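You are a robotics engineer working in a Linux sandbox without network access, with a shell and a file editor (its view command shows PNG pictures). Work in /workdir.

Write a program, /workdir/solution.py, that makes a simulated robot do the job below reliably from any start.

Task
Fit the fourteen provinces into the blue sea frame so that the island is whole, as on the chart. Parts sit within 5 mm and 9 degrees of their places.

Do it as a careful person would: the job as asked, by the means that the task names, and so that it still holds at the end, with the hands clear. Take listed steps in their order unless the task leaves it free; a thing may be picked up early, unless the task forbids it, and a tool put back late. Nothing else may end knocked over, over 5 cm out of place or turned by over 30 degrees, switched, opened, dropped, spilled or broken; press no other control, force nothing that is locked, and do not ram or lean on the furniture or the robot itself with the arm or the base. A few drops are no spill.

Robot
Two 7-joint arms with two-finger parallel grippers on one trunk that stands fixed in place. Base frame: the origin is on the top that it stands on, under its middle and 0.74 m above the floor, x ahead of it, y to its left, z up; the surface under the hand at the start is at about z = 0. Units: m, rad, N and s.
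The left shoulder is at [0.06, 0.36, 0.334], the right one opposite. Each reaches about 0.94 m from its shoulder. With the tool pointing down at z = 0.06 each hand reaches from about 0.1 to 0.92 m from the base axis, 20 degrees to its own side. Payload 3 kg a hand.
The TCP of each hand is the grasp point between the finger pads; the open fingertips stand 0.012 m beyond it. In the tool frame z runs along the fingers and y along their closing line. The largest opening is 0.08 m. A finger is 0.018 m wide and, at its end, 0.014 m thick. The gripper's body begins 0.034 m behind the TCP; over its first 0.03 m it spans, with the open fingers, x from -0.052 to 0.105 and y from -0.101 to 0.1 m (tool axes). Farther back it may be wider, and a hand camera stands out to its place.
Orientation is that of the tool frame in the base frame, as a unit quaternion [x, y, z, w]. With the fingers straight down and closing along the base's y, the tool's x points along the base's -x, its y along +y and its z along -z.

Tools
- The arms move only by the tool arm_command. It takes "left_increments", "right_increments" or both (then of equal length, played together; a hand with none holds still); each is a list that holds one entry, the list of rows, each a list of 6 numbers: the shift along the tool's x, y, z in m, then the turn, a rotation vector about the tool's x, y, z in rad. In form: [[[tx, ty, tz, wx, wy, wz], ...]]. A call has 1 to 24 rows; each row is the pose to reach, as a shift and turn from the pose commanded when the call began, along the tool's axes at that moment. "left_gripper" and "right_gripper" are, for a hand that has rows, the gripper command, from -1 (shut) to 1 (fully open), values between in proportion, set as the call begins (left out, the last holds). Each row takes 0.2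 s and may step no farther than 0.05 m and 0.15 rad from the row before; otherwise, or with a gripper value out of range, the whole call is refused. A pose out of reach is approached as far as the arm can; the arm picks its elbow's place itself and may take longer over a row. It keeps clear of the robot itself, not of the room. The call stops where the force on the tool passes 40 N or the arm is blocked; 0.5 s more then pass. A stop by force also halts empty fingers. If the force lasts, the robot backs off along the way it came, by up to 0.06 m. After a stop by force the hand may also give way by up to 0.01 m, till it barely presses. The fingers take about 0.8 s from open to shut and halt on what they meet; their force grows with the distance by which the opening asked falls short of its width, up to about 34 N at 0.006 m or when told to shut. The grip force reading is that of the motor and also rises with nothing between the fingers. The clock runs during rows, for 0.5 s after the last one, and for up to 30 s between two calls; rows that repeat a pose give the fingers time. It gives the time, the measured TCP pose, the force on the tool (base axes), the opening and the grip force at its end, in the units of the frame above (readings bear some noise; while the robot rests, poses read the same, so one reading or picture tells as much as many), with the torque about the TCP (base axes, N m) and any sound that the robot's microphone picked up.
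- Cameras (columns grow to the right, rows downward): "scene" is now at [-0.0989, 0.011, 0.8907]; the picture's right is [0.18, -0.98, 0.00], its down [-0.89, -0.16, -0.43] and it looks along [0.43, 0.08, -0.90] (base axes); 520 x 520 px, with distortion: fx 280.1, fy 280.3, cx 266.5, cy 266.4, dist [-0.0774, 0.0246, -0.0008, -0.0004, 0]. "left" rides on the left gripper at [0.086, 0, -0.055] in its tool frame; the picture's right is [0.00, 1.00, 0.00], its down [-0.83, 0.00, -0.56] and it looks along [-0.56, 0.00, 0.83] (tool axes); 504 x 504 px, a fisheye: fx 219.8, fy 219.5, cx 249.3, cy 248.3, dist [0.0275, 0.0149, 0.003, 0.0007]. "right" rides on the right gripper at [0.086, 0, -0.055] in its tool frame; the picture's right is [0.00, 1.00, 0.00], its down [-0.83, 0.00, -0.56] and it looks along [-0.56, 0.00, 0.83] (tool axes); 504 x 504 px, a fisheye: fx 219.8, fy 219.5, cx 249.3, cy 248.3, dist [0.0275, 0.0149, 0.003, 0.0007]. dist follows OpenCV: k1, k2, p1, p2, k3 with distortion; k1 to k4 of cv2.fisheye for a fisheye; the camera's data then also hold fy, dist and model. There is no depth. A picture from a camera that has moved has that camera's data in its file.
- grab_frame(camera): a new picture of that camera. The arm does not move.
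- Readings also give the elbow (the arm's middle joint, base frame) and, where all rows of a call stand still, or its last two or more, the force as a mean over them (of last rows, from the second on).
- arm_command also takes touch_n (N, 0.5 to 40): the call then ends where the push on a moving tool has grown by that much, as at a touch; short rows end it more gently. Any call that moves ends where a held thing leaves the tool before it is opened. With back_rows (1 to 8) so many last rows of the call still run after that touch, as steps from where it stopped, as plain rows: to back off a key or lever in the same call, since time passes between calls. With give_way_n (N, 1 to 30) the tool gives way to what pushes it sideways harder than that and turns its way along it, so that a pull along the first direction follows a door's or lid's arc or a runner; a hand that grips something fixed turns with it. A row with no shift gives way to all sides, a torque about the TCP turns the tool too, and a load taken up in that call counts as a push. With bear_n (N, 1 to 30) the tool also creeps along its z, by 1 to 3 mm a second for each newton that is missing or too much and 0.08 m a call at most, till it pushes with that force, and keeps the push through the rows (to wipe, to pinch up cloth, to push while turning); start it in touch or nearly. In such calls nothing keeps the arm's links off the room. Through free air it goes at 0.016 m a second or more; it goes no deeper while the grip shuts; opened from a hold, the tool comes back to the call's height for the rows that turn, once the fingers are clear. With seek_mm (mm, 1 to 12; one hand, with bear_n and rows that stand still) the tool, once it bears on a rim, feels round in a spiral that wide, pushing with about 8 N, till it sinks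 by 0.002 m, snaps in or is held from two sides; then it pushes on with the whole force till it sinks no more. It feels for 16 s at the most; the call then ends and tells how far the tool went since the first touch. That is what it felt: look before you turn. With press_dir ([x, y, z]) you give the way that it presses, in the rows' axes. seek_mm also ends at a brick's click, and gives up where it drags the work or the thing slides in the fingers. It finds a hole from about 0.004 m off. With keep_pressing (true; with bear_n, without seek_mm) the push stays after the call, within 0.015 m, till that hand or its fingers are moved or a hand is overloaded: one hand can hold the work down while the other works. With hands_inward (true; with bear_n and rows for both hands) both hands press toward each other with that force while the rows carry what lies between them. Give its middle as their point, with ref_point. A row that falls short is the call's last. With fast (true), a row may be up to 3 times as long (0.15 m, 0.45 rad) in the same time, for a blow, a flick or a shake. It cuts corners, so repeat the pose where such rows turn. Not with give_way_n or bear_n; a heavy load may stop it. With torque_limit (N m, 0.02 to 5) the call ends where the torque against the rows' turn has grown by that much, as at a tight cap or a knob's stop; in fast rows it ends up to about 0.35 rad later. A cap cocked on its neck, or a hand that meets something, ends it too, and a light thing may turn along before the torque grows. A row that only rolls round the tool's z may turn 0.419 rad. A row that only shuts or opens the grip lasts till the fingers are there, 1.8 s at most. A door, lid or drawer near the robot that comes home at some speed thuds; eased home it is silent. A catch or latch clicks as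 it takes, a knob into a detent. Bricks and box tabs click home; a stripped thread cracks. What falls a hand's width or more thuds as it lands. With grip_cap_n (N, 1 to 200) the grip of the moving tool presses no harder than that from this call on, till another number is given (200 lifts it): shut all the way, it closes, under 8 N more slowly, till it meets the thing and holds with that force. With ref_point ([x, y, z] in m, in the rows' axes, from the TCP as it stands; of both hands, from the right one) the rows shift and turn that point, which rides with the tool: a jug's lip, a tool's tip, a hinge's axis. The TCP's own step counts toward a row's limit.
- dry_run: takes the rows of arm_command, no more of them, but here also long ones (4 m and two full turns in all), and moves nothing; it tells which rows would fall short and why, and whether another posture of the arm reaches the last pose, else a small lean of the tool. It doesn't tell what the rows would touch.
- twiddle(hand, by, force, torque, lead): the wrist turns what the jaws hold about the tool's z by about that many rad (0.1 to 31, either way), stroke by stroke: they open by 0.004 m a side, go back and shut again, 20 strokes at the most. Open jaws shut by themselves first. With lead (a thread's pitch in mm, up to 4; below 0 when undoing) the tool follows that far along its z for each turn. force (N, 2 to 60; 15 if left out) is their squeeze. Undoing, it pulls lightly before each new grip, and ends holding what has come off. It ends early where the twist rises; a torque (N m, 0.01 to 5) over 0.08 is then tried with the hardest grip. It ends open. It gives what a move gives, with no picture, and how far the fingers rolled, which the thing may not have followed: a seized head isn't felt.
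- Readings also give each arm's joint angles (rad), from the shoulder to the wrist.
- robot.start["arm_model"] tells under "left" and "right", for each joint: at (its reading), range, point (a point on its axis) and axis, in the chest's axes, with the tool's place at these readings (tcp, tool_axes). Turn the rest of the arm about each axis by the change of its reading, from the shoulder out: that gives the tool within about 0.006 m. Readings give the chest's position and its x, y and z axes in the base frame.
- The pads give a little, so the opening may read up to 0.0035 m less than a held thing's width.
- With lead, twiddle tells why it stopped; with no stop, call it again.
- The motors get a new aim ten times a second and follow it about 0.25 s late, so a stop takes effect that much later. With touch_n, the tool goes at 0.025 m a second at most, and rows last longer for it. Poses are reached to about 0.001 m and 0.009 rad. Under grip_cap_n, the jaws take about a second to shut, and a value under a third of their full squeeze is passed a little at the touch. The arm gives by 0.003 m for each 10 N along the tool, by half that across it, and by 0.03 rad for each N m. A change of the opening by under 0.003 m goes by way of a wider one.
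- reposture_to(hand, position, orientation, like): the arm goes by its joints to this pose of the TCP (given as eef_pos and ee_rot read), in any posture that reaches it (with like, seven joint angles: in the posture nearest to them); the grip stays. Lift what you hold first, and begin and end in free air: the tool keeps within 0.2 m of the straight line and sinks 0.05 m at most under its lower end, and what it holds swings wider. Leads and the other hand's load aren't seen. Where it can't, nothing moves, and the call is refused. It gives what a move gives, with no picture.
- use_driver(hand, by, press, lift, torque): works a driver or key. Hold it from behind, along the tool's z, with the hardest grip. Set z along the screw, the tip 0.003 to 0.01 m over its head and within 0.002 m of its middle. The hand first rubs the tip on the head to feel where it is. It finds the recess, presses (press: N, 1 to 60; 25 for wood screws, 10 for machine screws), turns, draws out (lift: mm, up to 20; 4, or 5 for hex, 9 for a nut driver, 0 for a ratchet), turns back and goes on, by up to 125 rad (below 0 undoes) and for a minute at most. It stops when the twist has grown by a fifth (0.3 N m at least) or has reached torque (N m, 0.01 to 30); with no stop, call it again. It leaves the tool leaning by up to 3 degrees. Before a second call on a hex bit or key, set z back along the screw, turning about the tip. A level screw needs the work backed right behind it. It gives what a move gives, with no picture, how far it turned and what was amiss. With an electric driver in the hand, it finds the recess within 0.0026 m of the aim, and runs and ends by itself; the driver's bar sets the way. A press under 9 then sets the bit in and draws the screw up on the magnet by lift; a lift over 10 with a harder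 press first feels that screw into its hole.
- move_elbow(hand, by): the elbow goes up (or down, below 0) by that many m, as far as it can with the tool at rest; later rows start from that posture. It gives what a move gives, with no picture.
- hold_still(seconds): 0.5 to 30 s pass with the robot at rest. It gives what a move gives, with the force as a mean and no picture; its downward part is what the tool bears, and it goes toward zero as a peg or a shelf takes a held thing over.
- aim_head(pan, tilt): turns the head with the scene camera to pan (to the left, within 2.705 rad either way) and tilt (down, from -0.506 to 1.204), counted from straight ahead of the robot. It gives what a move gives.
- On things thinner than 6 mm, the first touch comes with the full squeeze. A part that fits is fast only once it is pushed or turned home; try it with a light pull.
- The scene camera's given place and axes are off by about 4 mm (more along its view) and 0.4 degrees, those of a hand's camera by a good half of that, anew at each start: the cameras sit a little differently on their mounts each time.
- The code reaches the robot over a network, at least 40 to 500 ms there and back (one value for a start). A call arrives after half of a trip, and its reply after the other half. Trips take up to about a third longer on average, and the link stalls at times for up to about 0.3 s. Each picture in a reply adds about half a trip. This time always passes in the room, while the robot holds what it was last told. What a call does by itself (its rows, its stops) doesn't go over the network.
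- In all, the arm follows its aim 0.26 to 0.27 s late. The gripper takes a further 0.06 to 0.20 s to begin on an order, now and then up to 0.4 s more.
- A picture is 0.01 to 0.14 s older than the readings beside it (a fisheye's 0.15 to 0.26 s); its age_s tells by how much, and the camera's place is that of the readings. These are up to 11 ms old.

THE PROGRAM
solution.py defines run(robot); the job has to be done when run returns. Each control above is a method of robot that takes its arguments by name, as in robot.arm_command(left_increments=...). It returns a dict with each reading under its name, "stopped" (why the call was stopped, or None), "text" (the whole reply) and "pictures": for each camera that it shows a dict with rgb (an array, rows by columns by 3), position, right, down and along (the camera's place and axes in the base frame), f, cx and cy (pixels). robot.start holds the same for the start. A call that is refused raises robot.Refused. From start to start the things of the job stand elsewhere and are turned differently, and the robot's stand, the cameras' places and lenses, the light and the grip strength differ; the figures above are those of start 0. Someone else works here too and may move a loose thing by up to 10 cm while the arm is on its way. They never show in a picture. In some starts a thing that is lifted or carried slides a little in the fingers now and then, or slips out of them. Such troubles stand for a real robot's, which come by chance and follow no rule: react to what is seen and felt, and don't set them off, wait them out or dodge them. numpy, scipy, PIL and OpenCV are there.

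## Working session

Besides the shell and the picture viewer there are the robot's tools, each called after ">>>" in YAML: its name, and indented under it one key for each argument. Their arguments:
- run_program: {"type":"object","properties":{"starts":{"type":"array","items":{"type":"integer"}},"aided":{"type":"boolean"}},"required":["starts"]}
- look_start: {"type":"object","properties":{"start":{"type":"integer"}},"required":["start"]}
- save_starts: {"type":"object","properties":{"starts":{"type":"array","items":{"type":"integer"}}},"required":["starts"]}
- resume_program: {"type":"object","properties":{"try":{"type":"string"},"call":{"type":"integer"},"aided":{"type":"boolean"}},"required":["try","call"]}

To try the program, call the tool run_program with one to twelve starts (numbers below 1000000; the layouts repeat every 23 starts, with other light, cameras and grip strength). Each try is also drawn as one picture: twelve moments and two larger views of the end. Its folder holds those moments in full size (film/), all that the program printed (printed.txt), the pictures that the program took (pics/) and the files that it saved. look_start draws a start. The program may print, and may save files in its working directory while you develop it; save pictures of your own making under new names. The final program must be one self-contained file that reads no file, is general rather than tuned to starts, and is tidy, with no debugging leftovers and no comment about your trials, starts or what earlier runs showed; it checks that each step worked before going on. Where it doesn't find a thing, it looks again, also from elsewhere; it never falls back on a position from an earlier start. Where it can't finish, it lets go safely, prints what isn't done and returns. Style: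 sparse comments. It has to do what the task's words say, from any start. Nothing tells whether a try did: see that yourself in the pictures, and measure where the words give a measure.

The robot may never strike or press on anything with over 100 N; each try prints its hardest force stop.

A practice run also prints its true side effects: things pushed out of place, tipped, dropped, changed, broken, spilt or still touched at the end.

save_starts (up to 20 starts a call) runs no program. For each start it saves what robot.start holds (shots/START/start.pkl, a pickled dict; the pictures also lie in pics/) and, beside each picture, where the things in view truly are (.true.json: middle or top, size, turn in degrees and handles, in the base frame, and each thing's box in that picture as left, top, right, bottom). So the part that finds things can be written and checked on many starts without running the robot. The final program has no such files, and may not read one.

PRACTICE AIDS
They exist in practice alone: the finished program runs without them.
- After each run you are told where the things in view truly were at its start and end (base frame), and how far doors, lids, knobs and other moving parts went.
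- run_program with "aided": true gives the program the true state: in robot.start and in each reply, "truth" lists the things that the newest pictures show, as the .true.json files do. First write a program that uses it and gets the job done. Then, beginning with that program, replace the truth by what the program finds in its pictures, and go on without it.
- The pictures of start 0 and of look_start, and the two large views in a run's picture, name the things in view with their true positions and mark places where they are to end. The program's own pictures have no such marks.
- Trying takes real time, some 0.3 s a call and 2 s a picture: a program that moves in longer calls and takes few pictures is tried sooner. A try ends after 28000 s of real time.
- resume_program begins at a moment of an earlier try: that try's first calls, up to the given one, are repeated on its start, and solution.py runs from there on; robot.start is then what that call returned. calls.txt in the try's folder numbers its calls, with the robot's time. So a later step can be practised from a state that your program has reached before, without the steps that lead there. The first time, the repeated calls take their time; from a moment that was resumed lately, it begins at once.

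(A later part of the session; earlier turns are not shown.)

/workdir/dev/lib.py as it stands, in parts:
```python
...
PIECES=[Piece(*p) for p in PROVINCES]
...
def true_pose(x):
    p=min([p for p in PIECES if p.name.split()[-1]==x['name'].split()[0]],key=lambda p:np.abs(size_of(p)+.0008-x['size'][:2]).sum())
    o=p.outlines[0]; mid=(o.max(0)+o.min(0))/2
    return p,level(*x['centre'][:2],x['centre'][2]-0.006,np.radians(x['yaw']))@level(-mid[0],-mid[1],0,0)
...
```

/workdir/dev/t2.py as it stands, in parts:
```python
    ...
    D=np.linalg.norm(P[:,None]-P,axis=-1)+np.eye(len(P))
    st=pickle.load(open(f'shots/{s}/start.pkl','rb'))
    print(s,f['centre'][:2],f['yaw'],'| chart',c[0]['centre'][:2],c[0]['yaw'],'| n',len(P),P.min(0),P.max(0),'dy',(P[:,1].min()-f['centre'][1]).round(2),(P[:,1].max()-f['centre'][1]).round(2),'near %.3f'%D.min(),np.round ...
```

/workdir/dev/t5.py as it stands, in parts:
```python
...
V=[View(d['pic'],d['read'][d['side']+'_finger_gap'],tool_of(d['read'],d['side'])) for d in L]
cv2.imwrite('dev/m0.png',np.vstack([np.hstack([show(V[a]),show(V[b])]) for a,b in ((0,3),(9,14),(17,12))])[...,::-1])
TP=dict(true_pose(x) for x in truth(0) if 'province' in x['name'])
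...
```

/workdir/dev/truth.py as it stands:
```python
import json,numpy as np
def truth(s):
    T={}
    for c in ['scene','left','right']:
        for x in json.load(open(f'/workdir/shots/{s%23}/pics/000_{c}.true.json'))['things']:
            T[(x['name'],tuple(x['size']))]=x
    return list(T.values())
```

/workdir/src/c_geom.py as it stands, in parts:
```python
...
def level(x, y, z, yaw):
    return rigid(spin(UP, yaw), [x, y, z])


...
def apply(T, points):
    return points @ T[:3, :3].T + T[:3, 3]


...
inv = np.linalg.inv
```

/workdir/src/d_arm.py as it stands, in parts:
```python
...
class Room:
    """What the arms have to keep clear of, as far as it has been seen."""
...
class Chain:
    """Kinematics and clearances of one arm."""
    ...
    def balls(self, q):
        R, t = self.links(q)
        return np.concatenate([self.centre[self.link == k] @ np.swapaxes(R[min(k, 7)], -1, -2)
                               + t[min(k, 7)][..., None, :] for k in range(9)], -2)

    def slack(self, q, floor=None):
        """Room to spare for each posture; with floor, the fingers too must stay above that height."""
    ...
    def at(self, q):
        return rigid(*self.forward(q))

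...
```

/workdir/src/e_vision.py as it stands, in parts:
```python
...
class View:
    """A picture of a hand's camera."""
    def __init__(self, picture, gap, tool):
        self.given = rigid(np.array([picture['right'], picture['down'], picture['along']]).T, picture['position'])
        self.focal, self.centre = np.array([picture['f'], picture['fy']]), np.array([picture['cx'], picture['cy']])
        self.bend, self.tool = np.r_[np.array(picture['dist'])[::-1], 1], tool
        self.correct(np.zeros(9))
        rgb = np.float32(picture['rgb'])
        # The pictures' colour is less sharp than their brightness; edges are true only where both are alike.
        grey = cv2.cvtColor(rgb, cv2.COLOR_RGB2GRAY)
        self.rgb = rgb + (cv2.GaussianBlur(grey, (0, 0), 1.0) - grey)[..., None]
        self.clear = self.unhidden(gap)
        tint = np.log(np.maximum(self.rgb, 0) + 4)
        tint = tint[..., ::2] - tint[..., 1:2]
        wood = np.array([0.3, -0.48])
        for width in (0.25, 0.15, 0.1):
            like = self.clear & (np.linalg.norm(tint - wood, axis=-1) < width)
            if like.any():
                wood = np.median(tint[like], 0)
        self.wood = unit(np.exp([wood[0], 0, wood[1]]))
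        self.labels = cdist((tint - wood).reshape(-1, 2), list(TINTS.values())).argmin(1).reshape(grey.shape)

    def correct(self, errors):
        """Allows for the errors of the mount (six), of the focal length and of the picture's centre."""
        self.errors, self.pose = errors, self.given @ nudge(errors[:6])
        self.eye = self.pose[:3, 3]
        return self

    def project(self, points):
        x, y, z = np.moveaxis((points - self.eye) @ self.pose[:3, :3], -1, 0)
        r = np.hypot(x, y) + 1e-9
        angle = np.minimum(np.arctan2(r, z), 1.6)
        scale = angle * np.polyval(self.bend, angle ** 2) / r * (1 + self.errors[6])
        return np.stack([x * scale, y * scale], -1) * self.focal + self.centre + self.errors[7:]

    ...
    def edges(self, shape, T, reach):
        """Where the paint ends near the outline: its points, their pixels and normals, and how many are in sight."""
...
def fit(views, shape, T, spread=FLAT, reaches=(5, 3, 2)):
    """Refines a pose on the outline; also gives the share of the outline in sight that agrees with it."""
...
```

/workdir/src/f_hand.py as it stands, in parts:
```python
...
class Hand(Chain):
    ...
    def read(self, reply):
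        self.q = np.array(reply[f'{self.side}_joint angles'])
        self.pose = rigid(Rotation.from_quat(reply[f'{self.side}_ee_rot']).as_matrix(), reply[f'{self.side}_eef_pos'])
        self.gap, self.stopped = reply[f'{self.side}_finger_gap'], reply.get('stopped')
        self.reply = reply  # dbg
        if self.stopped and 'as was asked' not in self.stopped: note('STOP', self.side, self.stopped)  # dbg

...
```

View /workdir/runs/010_start0/film.png

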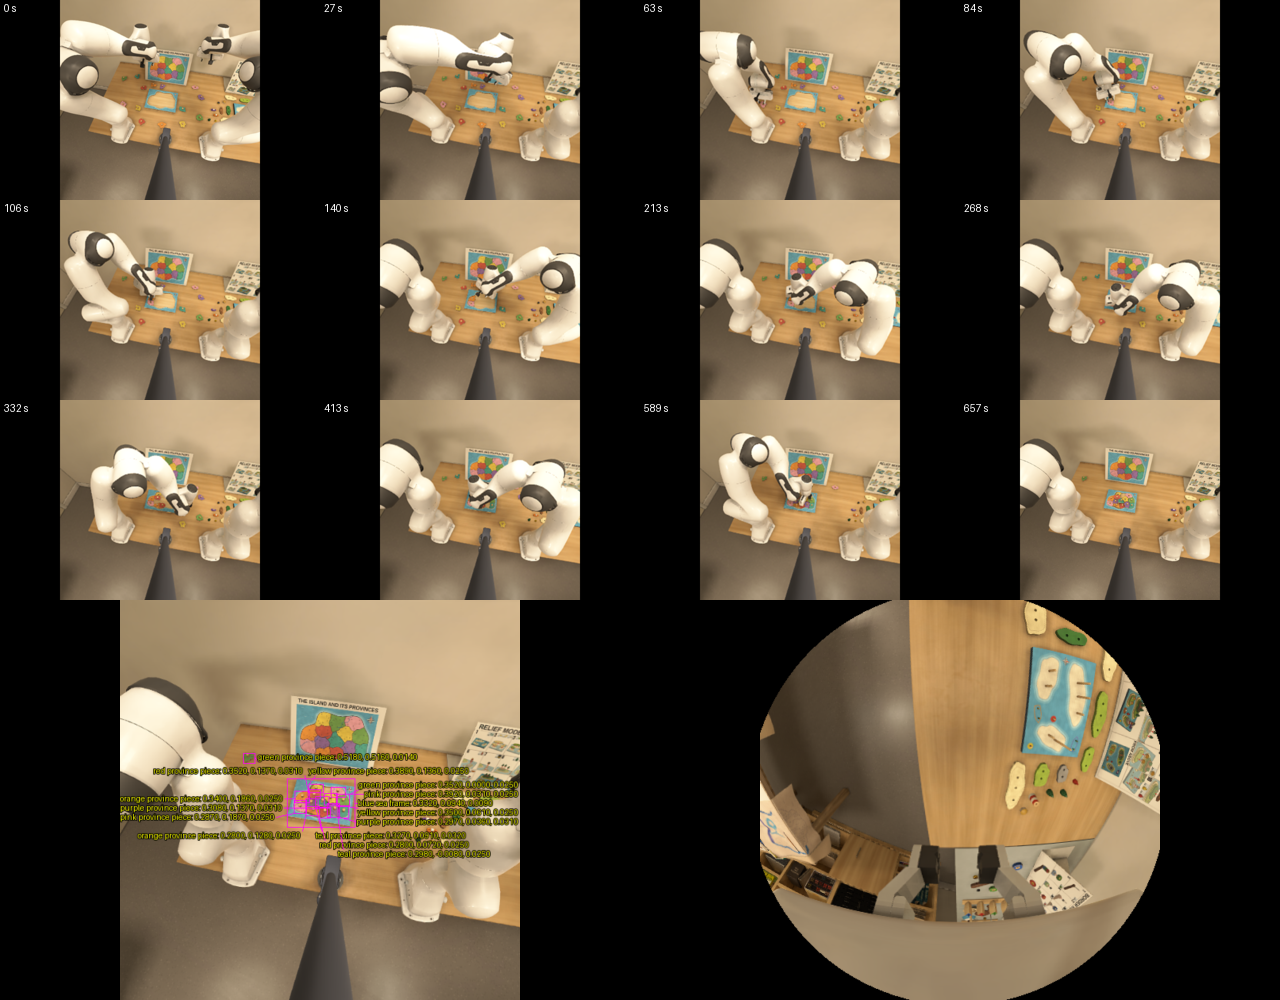

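```bash
cd /workdir && cat dev/lib.py; grep -n -B8 -A6 "77 N" runs/010_start0/calls.txt | cut -c1-330; sed -n 415,440p runs/010_start0/calls.txt | cut -c1-330; ls runs/010_start0/film
```

```text
import sys,os,pickle,time; sys.path.insert(0,'/workdir/dev')
for _f in sorted(os.listdir('/workdir/src')):
    if _f.endswith('.py'): exec(compile(open('/workdir/src/'+_f).read(),_f,'exec'))
from truth import truth
np.set_printoptions(precision=4, suppress=True, linewidth=190)
PIECES=[Piece(*p) for p in PROVINCES]
def size_of(p): return np.ptp(p.outlines[0],axis=0)
def true_pose(x):
    p=min([p for p in PIECES if p.name.split()[-1]==x['name'].split()[0]],key=lambda p:np.abs(size_of(p)+.0008-x['size'][:2]).sum())
    o=p.outlines[0]; mid=(o.max(0)+o.min(0))/2
    return p,level(*x['centre'][:2],x['centre'][2]-0.006,np.radians(x['yaw']))@level(-mid[0],-mid[1],0,0)
PAL=np.array([(150,110,60),(128,128,128),(0,200,255),(255,255,0),(0,160,0),(255,150,200),(255,120,0),(130,0,200),(255,0,0),(0,130,120)],np.uint8)
def show(v): return np.hstack([np.clip(v.rgb*(0.5+0.5*v.clear[...,None]),0,255).astype(np.uint8),PAL[v.labels]*v.clear[...,None]])
def draw(v,im,shape,T,k=1,col=(255,255,255)):
    for o in shape.outlines:
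        P=np.vstack([np.linspace(a,b,6) for a,b in zip(o,np.roll(o,-1,0))])
        cv2.polylines(im,[np.int32(((v.project(apply(T,np.c_[P,0*P[:,0]]))+.5)*k-.5)*16)],True,col,1,cv2.LINE_AA,4)
def tool_of(r,side): return rigid(Rotation.from_quat(r[side+'_ee_rot']).as_matrix(),r[side+'_eef_pos'])
415 591.1 s arm_command
416 592.2 s hold_still
417 592.3 s grab_frame
418 593.7 s arm_command
419 596.2 s reposture_to
420 597.2 s reposture_to
421 598.5 s reposture_to
422 599.6 s reposture_to
423 600.7 s reposture_to
424 602.1 s reposture_to
425 604.9 s reposture_to
426 606.8 s reposture_to
427 607.9 s arm_command
428 609.3 s reposture_to
429 611.2 s reposture_to
430 612.4 s reposture_to
431 613.9 s reposture_to
432 615.9 s reposture_to
433 617.3 s reposture_to
434 619.4 s reposture_to
435 620.5 s hold_still
436 620.5 s grab_frame
437 621.6 s reposture_to
438 623.2 s arm_command
439 624.4 s arm_command
440 625.6 s arm_command
00_0s.png
01_27s.png
02_63s.png
03_84s.png
04_106s.png
05_140s.png
06_213s.png
07_268s.png
08_332s.png
09_413s.png
10_589s.png
11_657s.png
```

```bash
cd /workdir && cat > dev/t6.py <<'E'
exec(open('/workdir/dev/lib.py').read())
st=pickle.load(open('shots/0/start.pkl','rb'))
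room=Room(); room.chart=level(0.544,0.087,0,-np.pi/2); room.span=(-0.42,0.66)
ch=Chain(st['arm_model']['left'],np.array(st['chest position']),room)
L=pickle.load(open('runs/010_start0/log.pkl','rb'))
last=[e for e in L if e['tag']==('placed','inland yellow')][0]
print(last['q'],last['tool'][:3,3])
for q in ([-0.386,0.144,0.273,1.93,-0.032,0.78,-0.665],[-0.227,0.021,0.475,1.955,-0.304,0.752,-0.66],[-0.229,0.024,0.463,1.974,-0.302,0.738,-0.649],[-0.241,0.038,0.436,2.032,-0.325,0.667,-0.609],[-0.317,0.358,-0.,2.43,0.,0.354,-0.639]):
    q=np.array(q);T=ch.at(q);print(T[:3,3],T[:3,2],T[:3,0],ch.slack(q[None]))
    b=ch.balls(q); 
    for k in (5,6,7,8):
        m=ch.link==k; print('   ',k,(b[m]-ch.radius[m,None]).min(0),(b[m]+ch.radius[m,None]).max(0))
E
python3 dev/t6.py; cat dev/truth.py; python3 -c "
import json;d=json.load(open('/workdir/shots/0/pics/000_left.true.json')) if 0 else None"; ls shots/0 shots/0/pics
```

```text
[-0.154  0.354  0.813  2.601 -0.723  0.382 -0.497] [0.3541 0.0581 0.0711]
[0.7015 0.4379 0.3519] [ 0.2886  0.0189 -0.9573] [-0.8111  0.536  -0.234 ] [0.0549]
    5 [0.2829 0.2956 0.4752] [0.6158 0.4648 0.7006]
    6 [0.5099 0.3772 0.4768] [0.6952 0.4804 0.6336]
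    7 [0.5921 0.3437 0.3663] [0.7541 0.5303 0.5464]
    8 [0.6658 0.3969 0.338 ] [0.7239 0.478  0.3918]
[0.6858 0.2262 0.4232] [ 0.4517  0.0878 -0.8879] [-0.4351  0.8905 -0.1333] [0.0575]
    5 [0.241  0.124  0.5027] [0.5559 0.36   0.7286]
    6 [0.4719 0.1586 0.5261] [0.6499 0.2938 0.6877]
    7 [0.5539 0.1586 0.411 ] [0.7515 0.3178 0.6068]
    8 [0.6367 0.1975 0.4029] [0.7143 0.2507 0.4709]
[0.6854 0.2345 0.413 ] [ 0.4424  0.0905 -0.8922] [-0.4546  0.8802 -0.1361] [0.0578]
    5 [0.2431 0.1304 0.4945] [0.5569 0.3633 0.725 ]
    6 [0.4727 0.1662 0.5174] [0.6512 0.3006 0.6787]
    7 [0.555  0.1652 0.402 ] [0.7512 0.3249 0.5974]
    8 [0.6367 0.205  0.393 ] [0.7138 0.2596 0.4605]
[0.6866 0.2563 0.3844] [ 0.44    0.1    -0.8924] [-0.4934  0.8573 -0.1472] [0.0582]
    5 [0.2503 0.1497 0.4659] [0.5585 0.3734 0.7126]
    6 [0.474  0.1857 0.4892] [0.6528 0.32   0.6501]
    7 [0.5579 0.1833 0.3736] [0.7508 0.3442 0.5688]
    8 [0.6387 0.2253 0.3645] [0.7144 0.2826 0.4318]
[0.522  0.5116 0.0625] [-0.0004 -0.0001 -1.    ] [-0.9486  0.3165  0.0003] [0.0456]
    5 [0.2995 0.3581 0.2197] [0.5133 0.5185 0.5603]
    6 [0.3905 0.4361 0.1977] [0.5681 0.5575 0.3547]
    7 [0.4196 0.411  0.0954] [0.5746 0.6121 0.2637]
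    8 [0.5    0.4674 0.0525] [0.5441 0.5558 0.0975]
import json,numpy as np
def truth(s):
    T={}
    for c in ['scene','left','right']:
        for x in json.load(open(f'/workdir/shots/{s%23}/pics/000_{c}.true.json'))['things']:
            T[(x['name'],tuple(x['size']))]=x
    return list(T.values())
shots/0:
pics
start.pkl

shots/0/pics:
000_left.json
000_left.png
000_left.true.json
000_right.json
000_right.png
000_right.true.json
000_scene.json
000_scene.png
000_scene.true.json
```

View /workdir/runs/010_start0/film/11_657s.png

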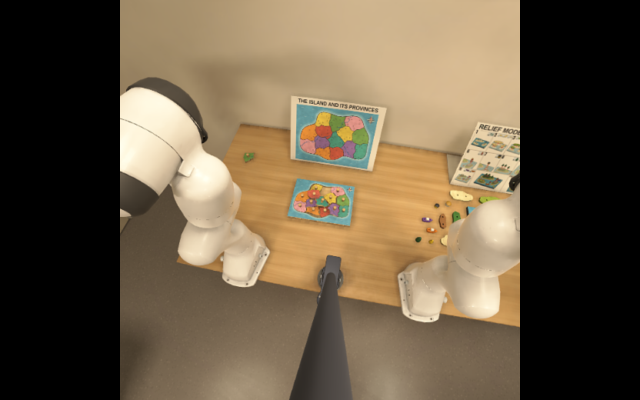

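```bash
cd /workdir && cat > dev/t7.py <<'E'
exec(open('/workdir/dev/lib.py').read())
from PIL import Image, ImageDraw
def rect(pic,xs,ys,z=0):
    R=np.array([pic['right'],pic['down'],pic['along']]).T
    P=np.stack(np.meshgrid(ys,xs),-1)[...,::-1]; P=np.dstack([P,np.full(P.shape[:2],z)])
    c=(P-pic['position'])@R
    K=np.array([[pic['f'],0,pic['cx']],[0,pic['fy'],pic['cy']],[0,0,1]])
    px=cv2.projectPoints(c.reshape(-1,1,3),np.zeros(3),np.zeros(3),K,np.array(pic['dist']))[0].reshape(P.shape[:2]+(2,))
    return cv2.remap(pic['rgb'],np.float32(px),None,cv2.INTER_LINEAR)
ims=[]
for s in range(23):
    st=pickle.load(open(f'shots/{s}/start.pkl','rb'))
    T=truth(s)
    ch=[x for x in T if 'chart' in x['name']]
    pcs=[true_pose(x)[1][:3,3] for x in T if 'province piece' in x['name']]
    c=[x for x in ch if 'island' in x['name'] or True]
    print(s,[(x['name'],x['centre'],x['yaw'],x['size']) for x in ch], 'max piece x %.3f'%max(p[0] for p in pcs), 'y %.2f'%max(pcs,key=lambda p:p[0])[1])
    xs=np.arange(0.95,-0.15,-0.005); ys=np.arange(1.2,-0.9,-0.005)
    im=np.ascontiguousarray(rect(st['pictures']['scene'],xs,ys))
    for x in ch:
        F=level(*x['centre'][:2],0,np.radians(x['yaw']))
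        a,b=[apply(F,np.array([u,0.0965+0.012,0])) for u in(-1,1)]
        cv2.line(im,*[(int((1.2-p[1])/.005),int((0.95-p[0])/.005)) for p in(a,b)],(255,0,0),1)
    cv2.putText(im,str(s),(5,15),0,.5,(255,255,255))
    ims.append(im)
ims.append(0*im)
Image.fromarray(np.vstack([np.hstack(ims[i:i+4]) for i in range(0,24,4)])).save('dev/m0.png')
E
python3 dev/t7.py
```

```text
0 [('island chart', [0.641, 0.09, 0.133], -90.0, [0.42, 0.193, 0.265])] max piece x 0.570 y 0.39
1 [('island chart', [0.591, 0.24, 0.133], -90.0, [0.42, 0.193, 0.265])] max piece x 0.543 y 0.55
2 [('island chart', [0.649, 0.082, 0.133], -91.0, [0.42, 0.193, 0.265])] max piece x 0.599 y 0.50
3 [('island chart', [0.641, -0.11, 0.133], -90.0, [0.42, 0.193, 0.265])] max piece x 0.624 y 0.16
4 [] max piece x 0.545 y 0.79
5 [('island chart', [0.646, -0.051, 0.133], -91.0, [0.42, 0.193, 0.265])] max piece x 0.500 y -0.40
6 [('island chart', [0.641, 0.04, 0.133], -90.0, [0.42, 0.193, 0.265])] max piece x 0.561 y -0.23
7 [] max piece x 0.621 y 0.12
8 [('island chart', [0.612, -0.061, 0.133], -90.0, [0.42, 0.193, 0.265])] max piece x 0.677 y 0.29
9 [('island chart', [0.587, 0.011, 0.133], -93.0, [0.42, 0.193, 0.265])] max piece x 0.631 y 0.33
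10 [('island chart', [0.641, 0.04, 0.133], -90.0, [0.42, 0.193, 0.265])] max piece x 0.539 y 0.36
11 [('island chart', [0.651, 0.293, 0.133], -90.0, [0.42, 0.193, 0.265])] max piece x 0.581 y 0.71
12 [('island chart', [0.644, 0.246, 0.133], -88.0, [0.42, 0.193, 0.265])] max piece x 0.572 y 0.51
13 [('island chart', [0.64, -0.163, 0.133], -92.0, [0.42, 0.193, 0.265])] max piece x 0.672 y 0.17
14 [('island chart', [0.652, -0.013, 0.133], -90.0, [0.42, 0.193, 0.265])] max piece x 0.594 y 0.31
15 [('island chart', [0.597, -0.091, 0.133], -91.0, [0.42, 0.193, 0.265])] max piece x 0.577 y 0.21
16 [('island chart', [0.641, -0.01, 0.133], -90.0, [0.42, 0.193, 0.265])] max piece x 0.538 y 0.44
17 [('island chart', [0.632, 0.0, 0.133], -92.0, [0.42, 0.193, 0.265])] max piece x 0.578 y 0.29
18 [('island chart', [0.635, 0.078, 0.133], -89.0, [0.42, 0.193, 0.265])] max piece x 0.592 y 0.37
19 [('island chart', [0.646, 0.382, 0.133], -89.0, [0.42, 0.193, 0.265])] max piece x 0.599 y 0.71
20 [('island chart', [0.624, -0.02, 0.133], -91.0, [0.42, 0.193, 0.265])] max piece x 0.617 y 0.34
21 [('island chart', [0.641, 0.325, 0.133], -92.0, [0.42, 0.193, 0.265])] max piece x 0.469 y 0.56
22 [('island chart', [0.591, 0.04, 0.133], -90.0, [0.42, 0.193, 0.265])] max piece x 0.471 y 0.31
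```

View /workdir/dev/m0.png

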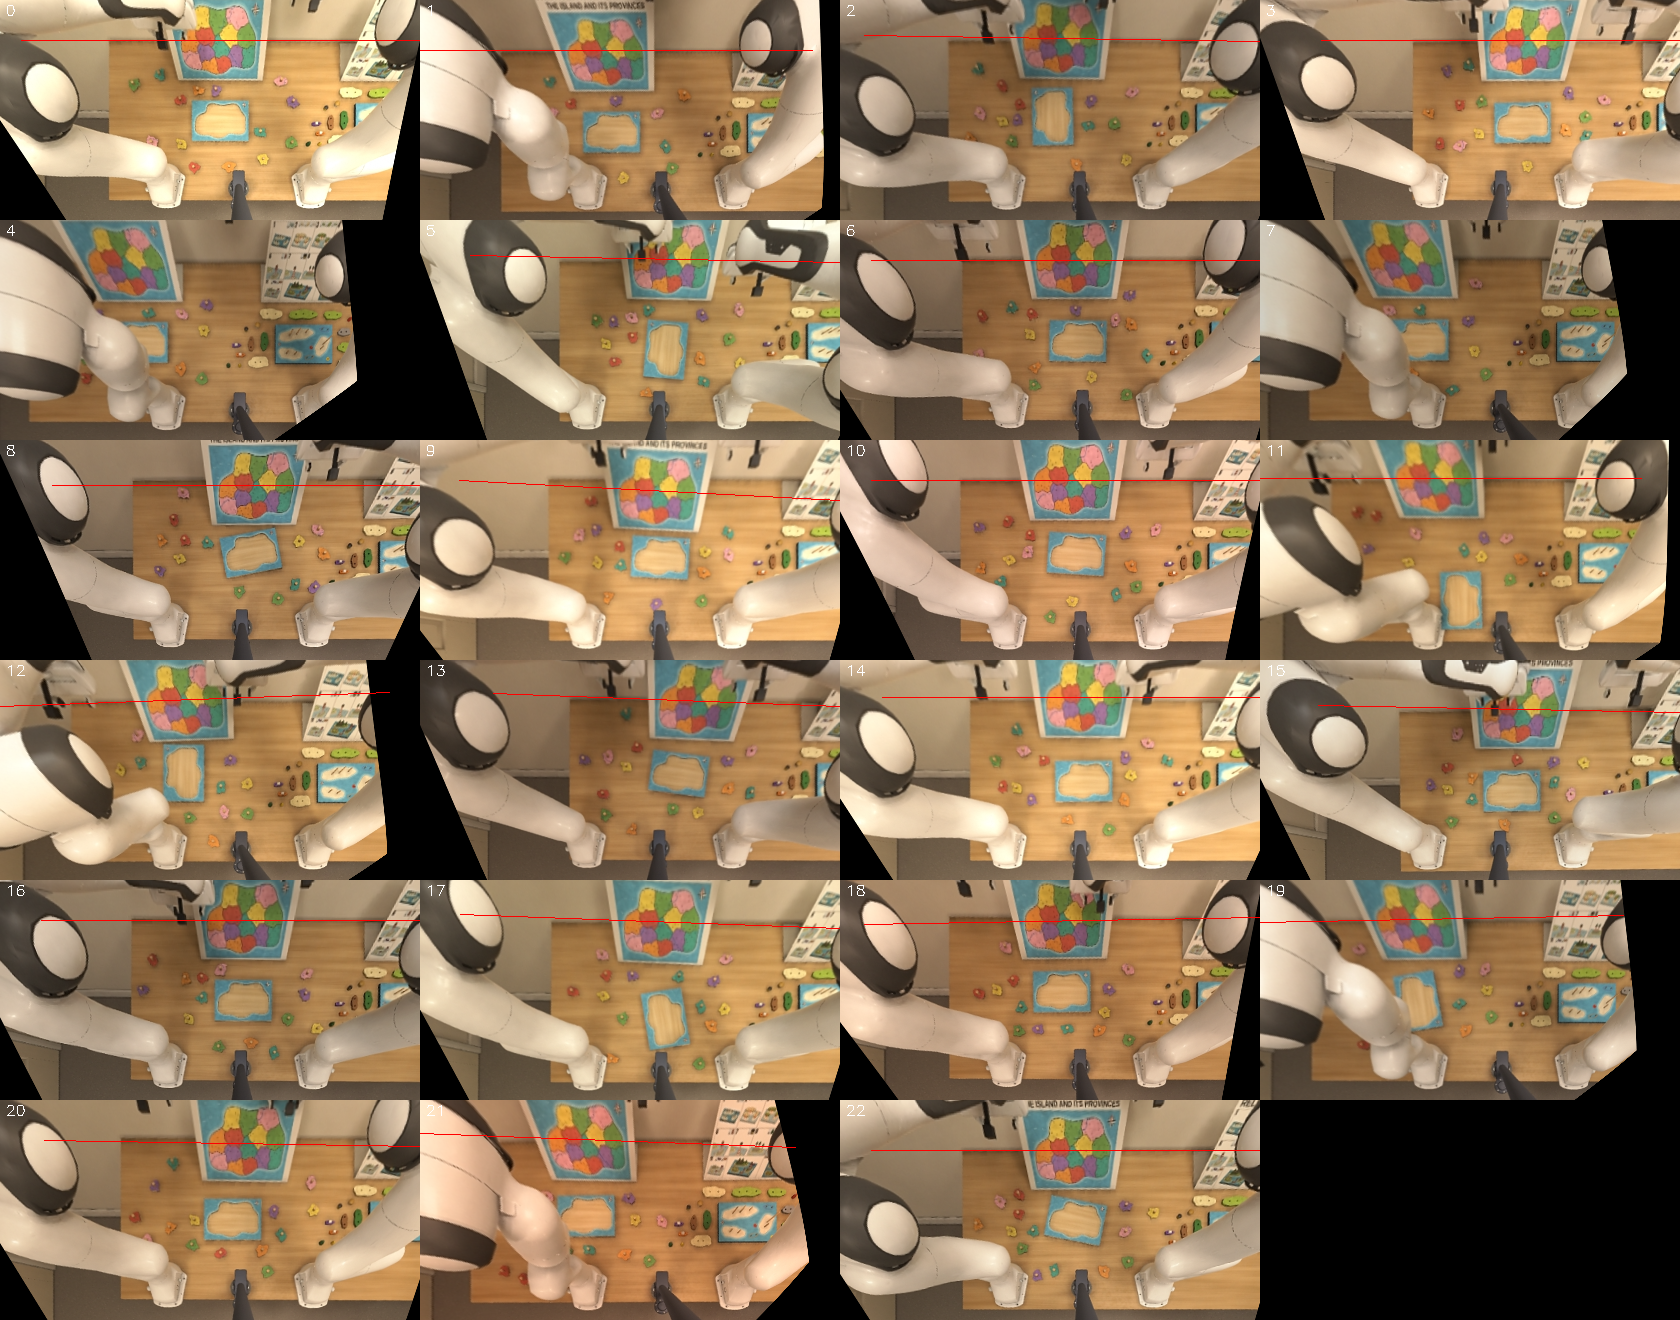

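```bash
cd /workdir && python3 -c "
from PIL import Image
import numpy as np
rows=[]
for s in (13,5,9):
    rows.append(np.hstack([np.array(Image.open(f'shots/{s}/pics/000_{c}.png').convert('RGB').resize((504,504))) for c in ('scene','left','right')]))
Image.fromarray(np.vstack(rows)).save('dev/m0.png')"
```

```text
(no output)
```

View /workdir/dev/m0.png

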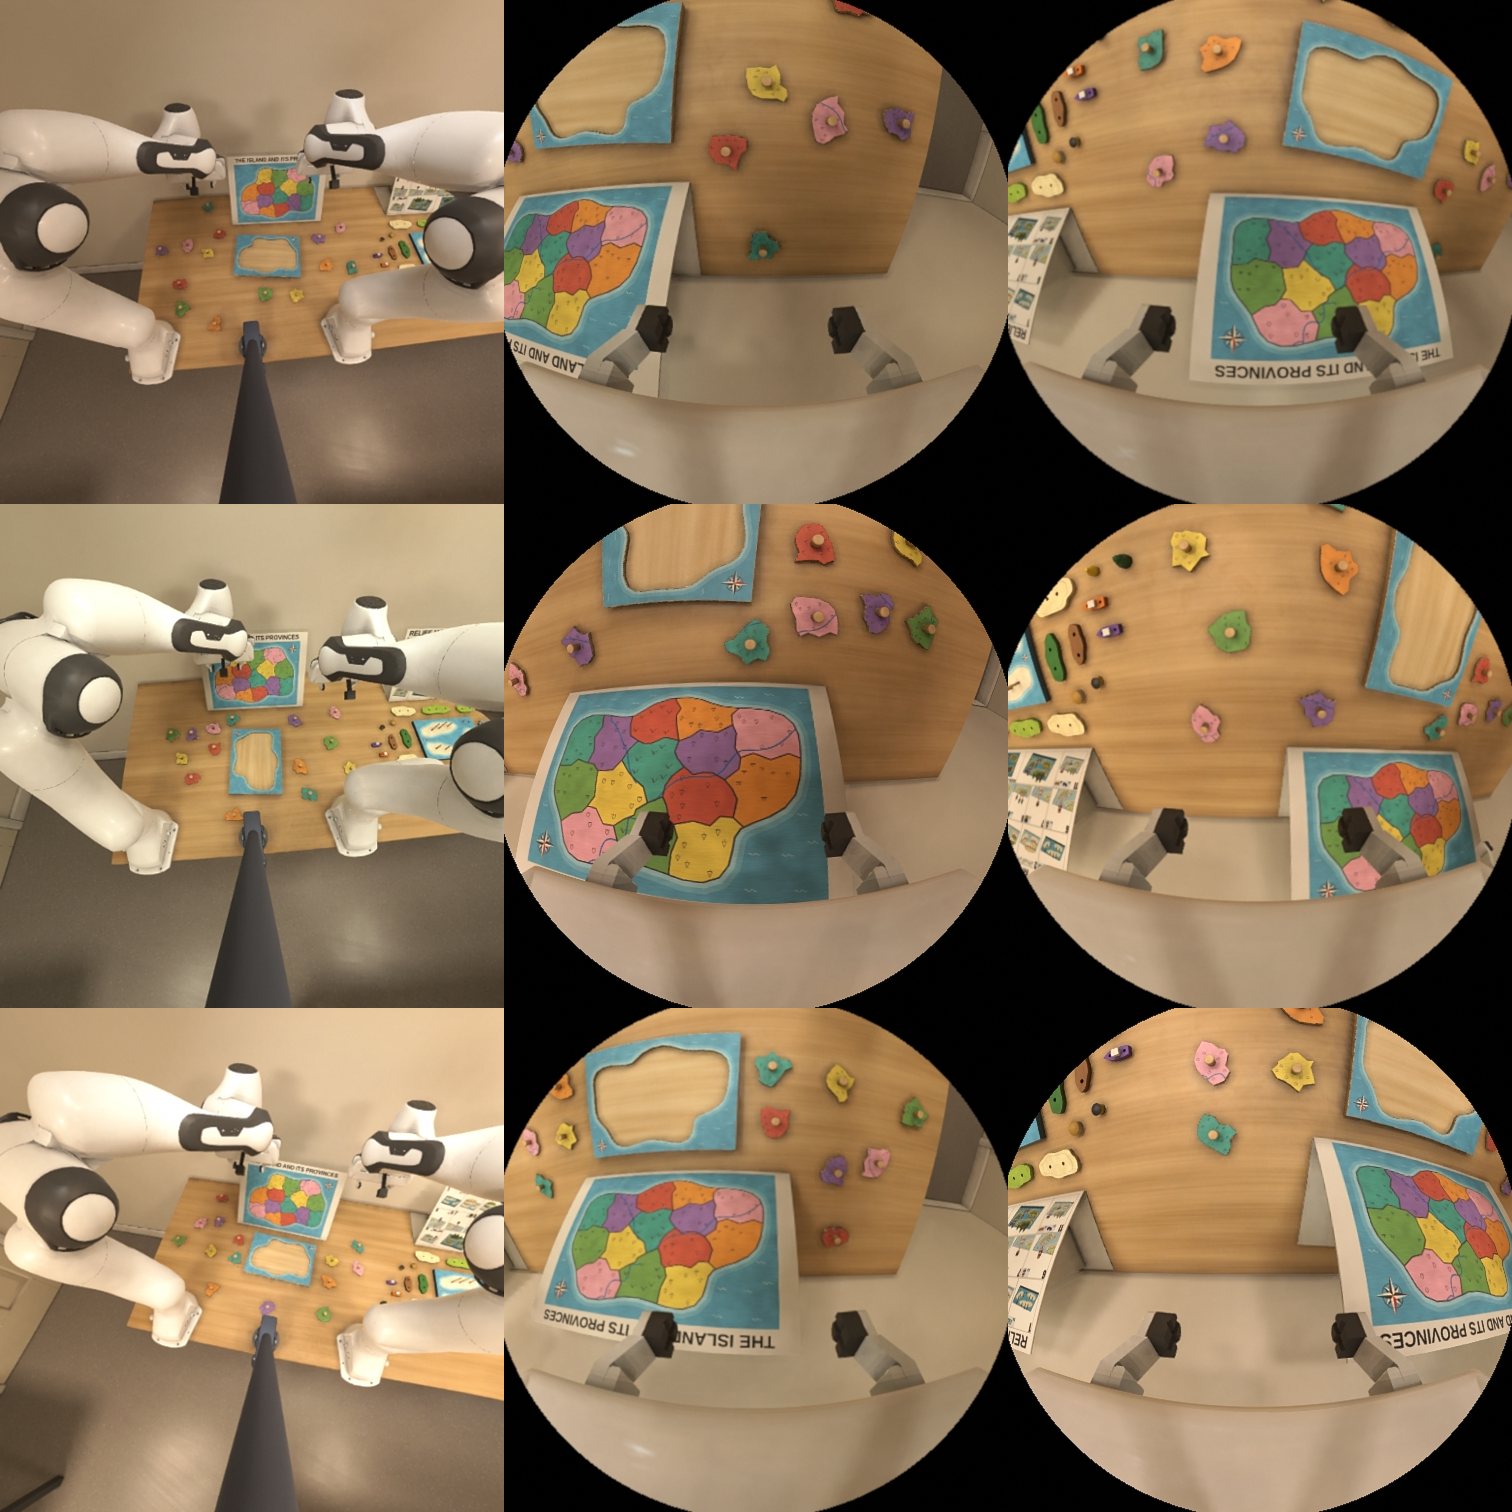

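```bash
cd /workdir && cat > dev/t8.py <<'E'
exec(open('/workdir/dev/lib.py').read())
from PIL import Image
L=pickle.load(open(sys.argv[1]+'/log.pkl','rb'))
names=sys.argv[2].split(',')
rows=[]
for n in names:
    p=[p for p in PIECES if p.name==n][0]
    es=[e for e in L if e['tag'][1:]==(n,) and e['tag'][0] in('lifted','over','low')]
    row=[]
    e=es[0]; v=View(e['pic'],e['gap'],e['tool']).correct(e['errors'])
    load=inv(e['tool'])@fit([v],p,e['tool']@e['load'],[0.002,0.002,0,0,0,0.05])[0]
    for e in es:
        v=View(e['pic'],e['gap'],e['tool']).correct(e['errors'])
        T=e['tool']@load
        k=2.4
        im=cv2.resize(e['pic']['rgb'],None,fx=k,fy=k,interpolation=cv2.INTER_CUBIC)
        for q in v.edges(p,T,3)[1]: cv2.circle(im,np.int32(((q+.5)*k-.5)*16),10,(255,255,255),-1,cv2.LINE_AA,4)
        c=np.int32(v.project(T[:3,3])*k)
        row.append(im[c[1]-290:c[1]+130,c[0]-260:c[0]+260])
    rows.append(np.hstack(row))
Image.fromarray(np.vstack(rows)).save('dev/m0.png')
E
python3 dev/t8.py runs/010_start0 "western purple,north-east pink,western orange"
```

```text
Traceback (most recent call last):
  File "/workdir/dev/t8.py", line 8, in <module>
    es=[e for e in L if e['tag'][1:]==(n,) and e['tag'][0] in('lifted','over','low')]
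                        ~~~~~~~~^^^^
TypeError: 'NoneType' object is not subscriptable
```

View /workdir/dev/m0.png

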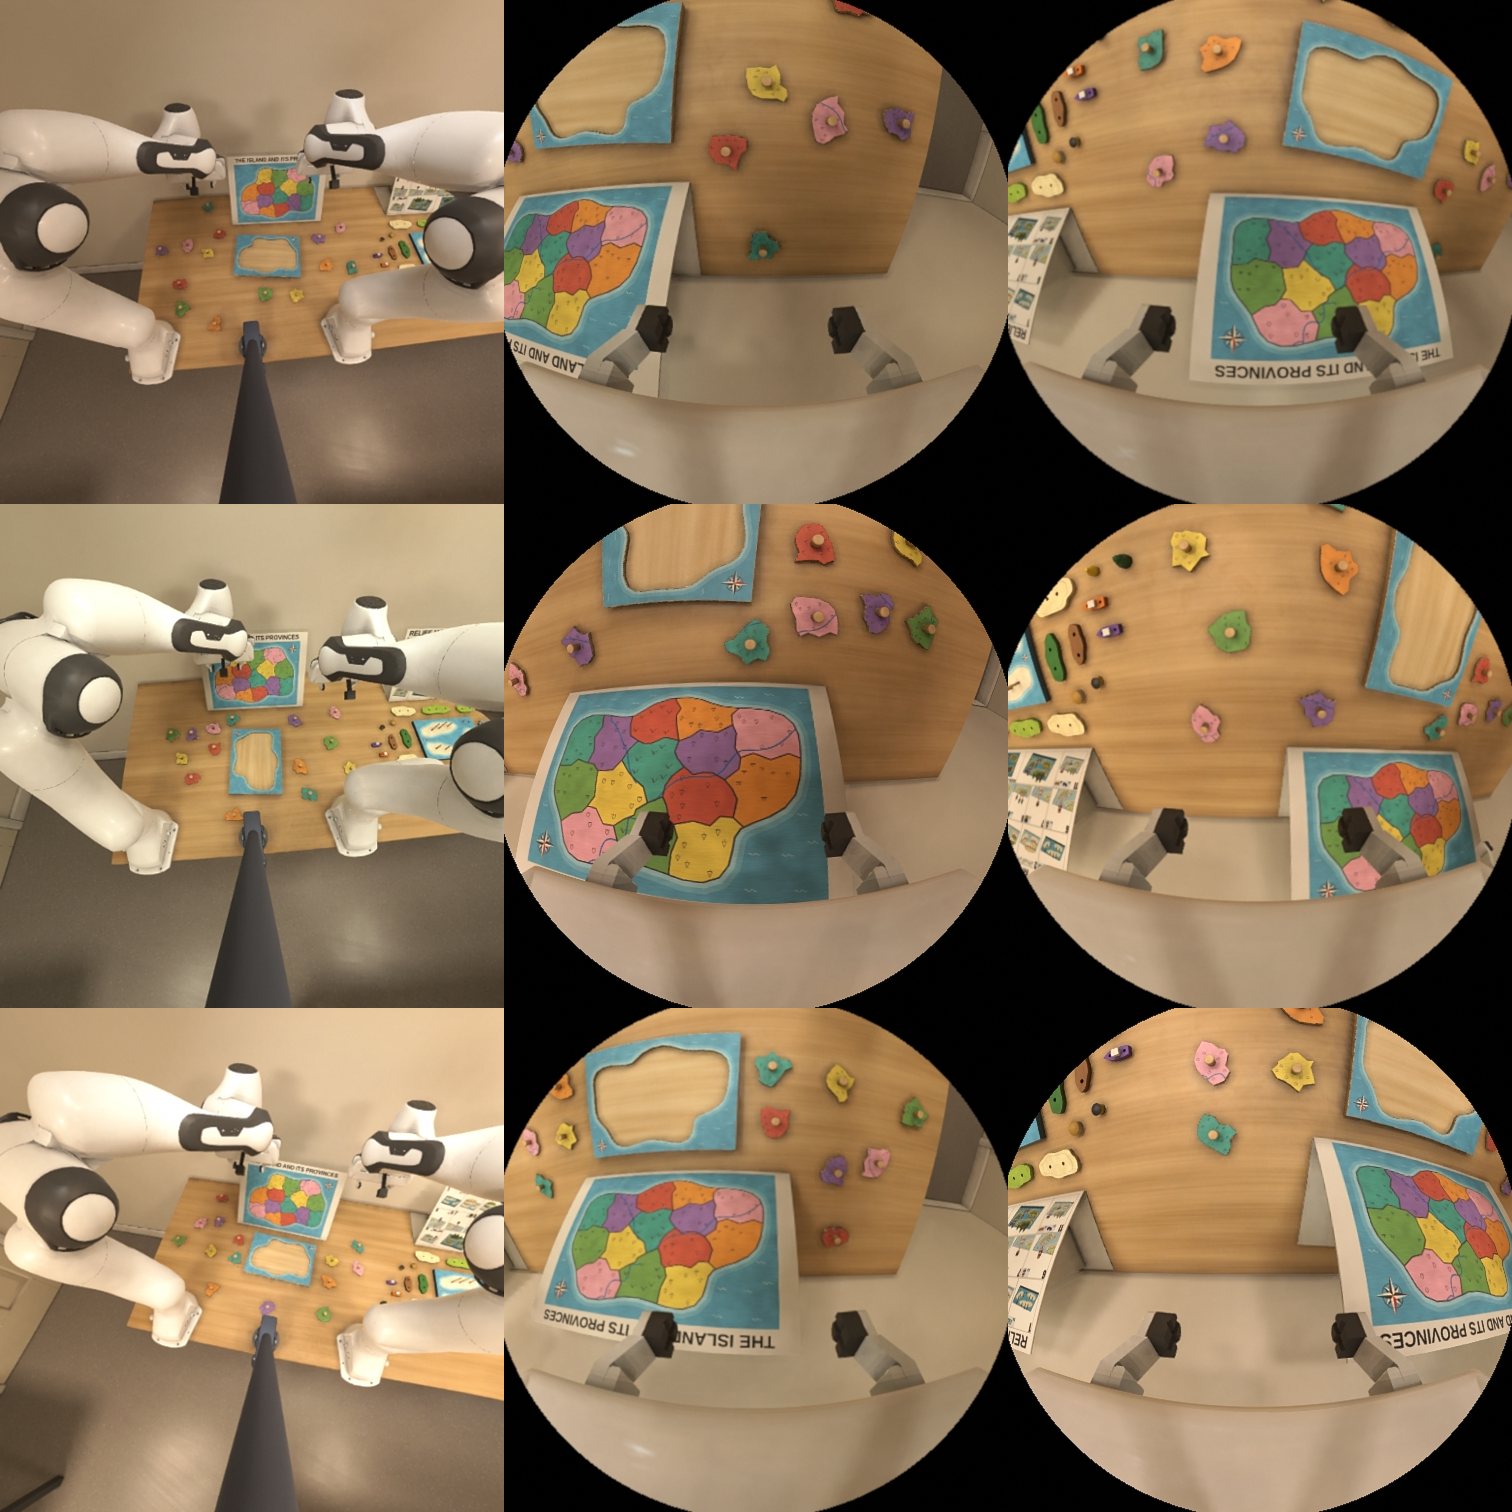

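```bash
cd /workdir && sed -i "s/es=\[e for e in L if e\['tag'\]\[1:\]/es=[e for e in L if e['tag'] and e['tag'][1:]/" dev/t8.py && python3 dev/t8.py runs/010_start0 "western purple,north-east pink,western orange" && echo ok
```

```text
ok
```

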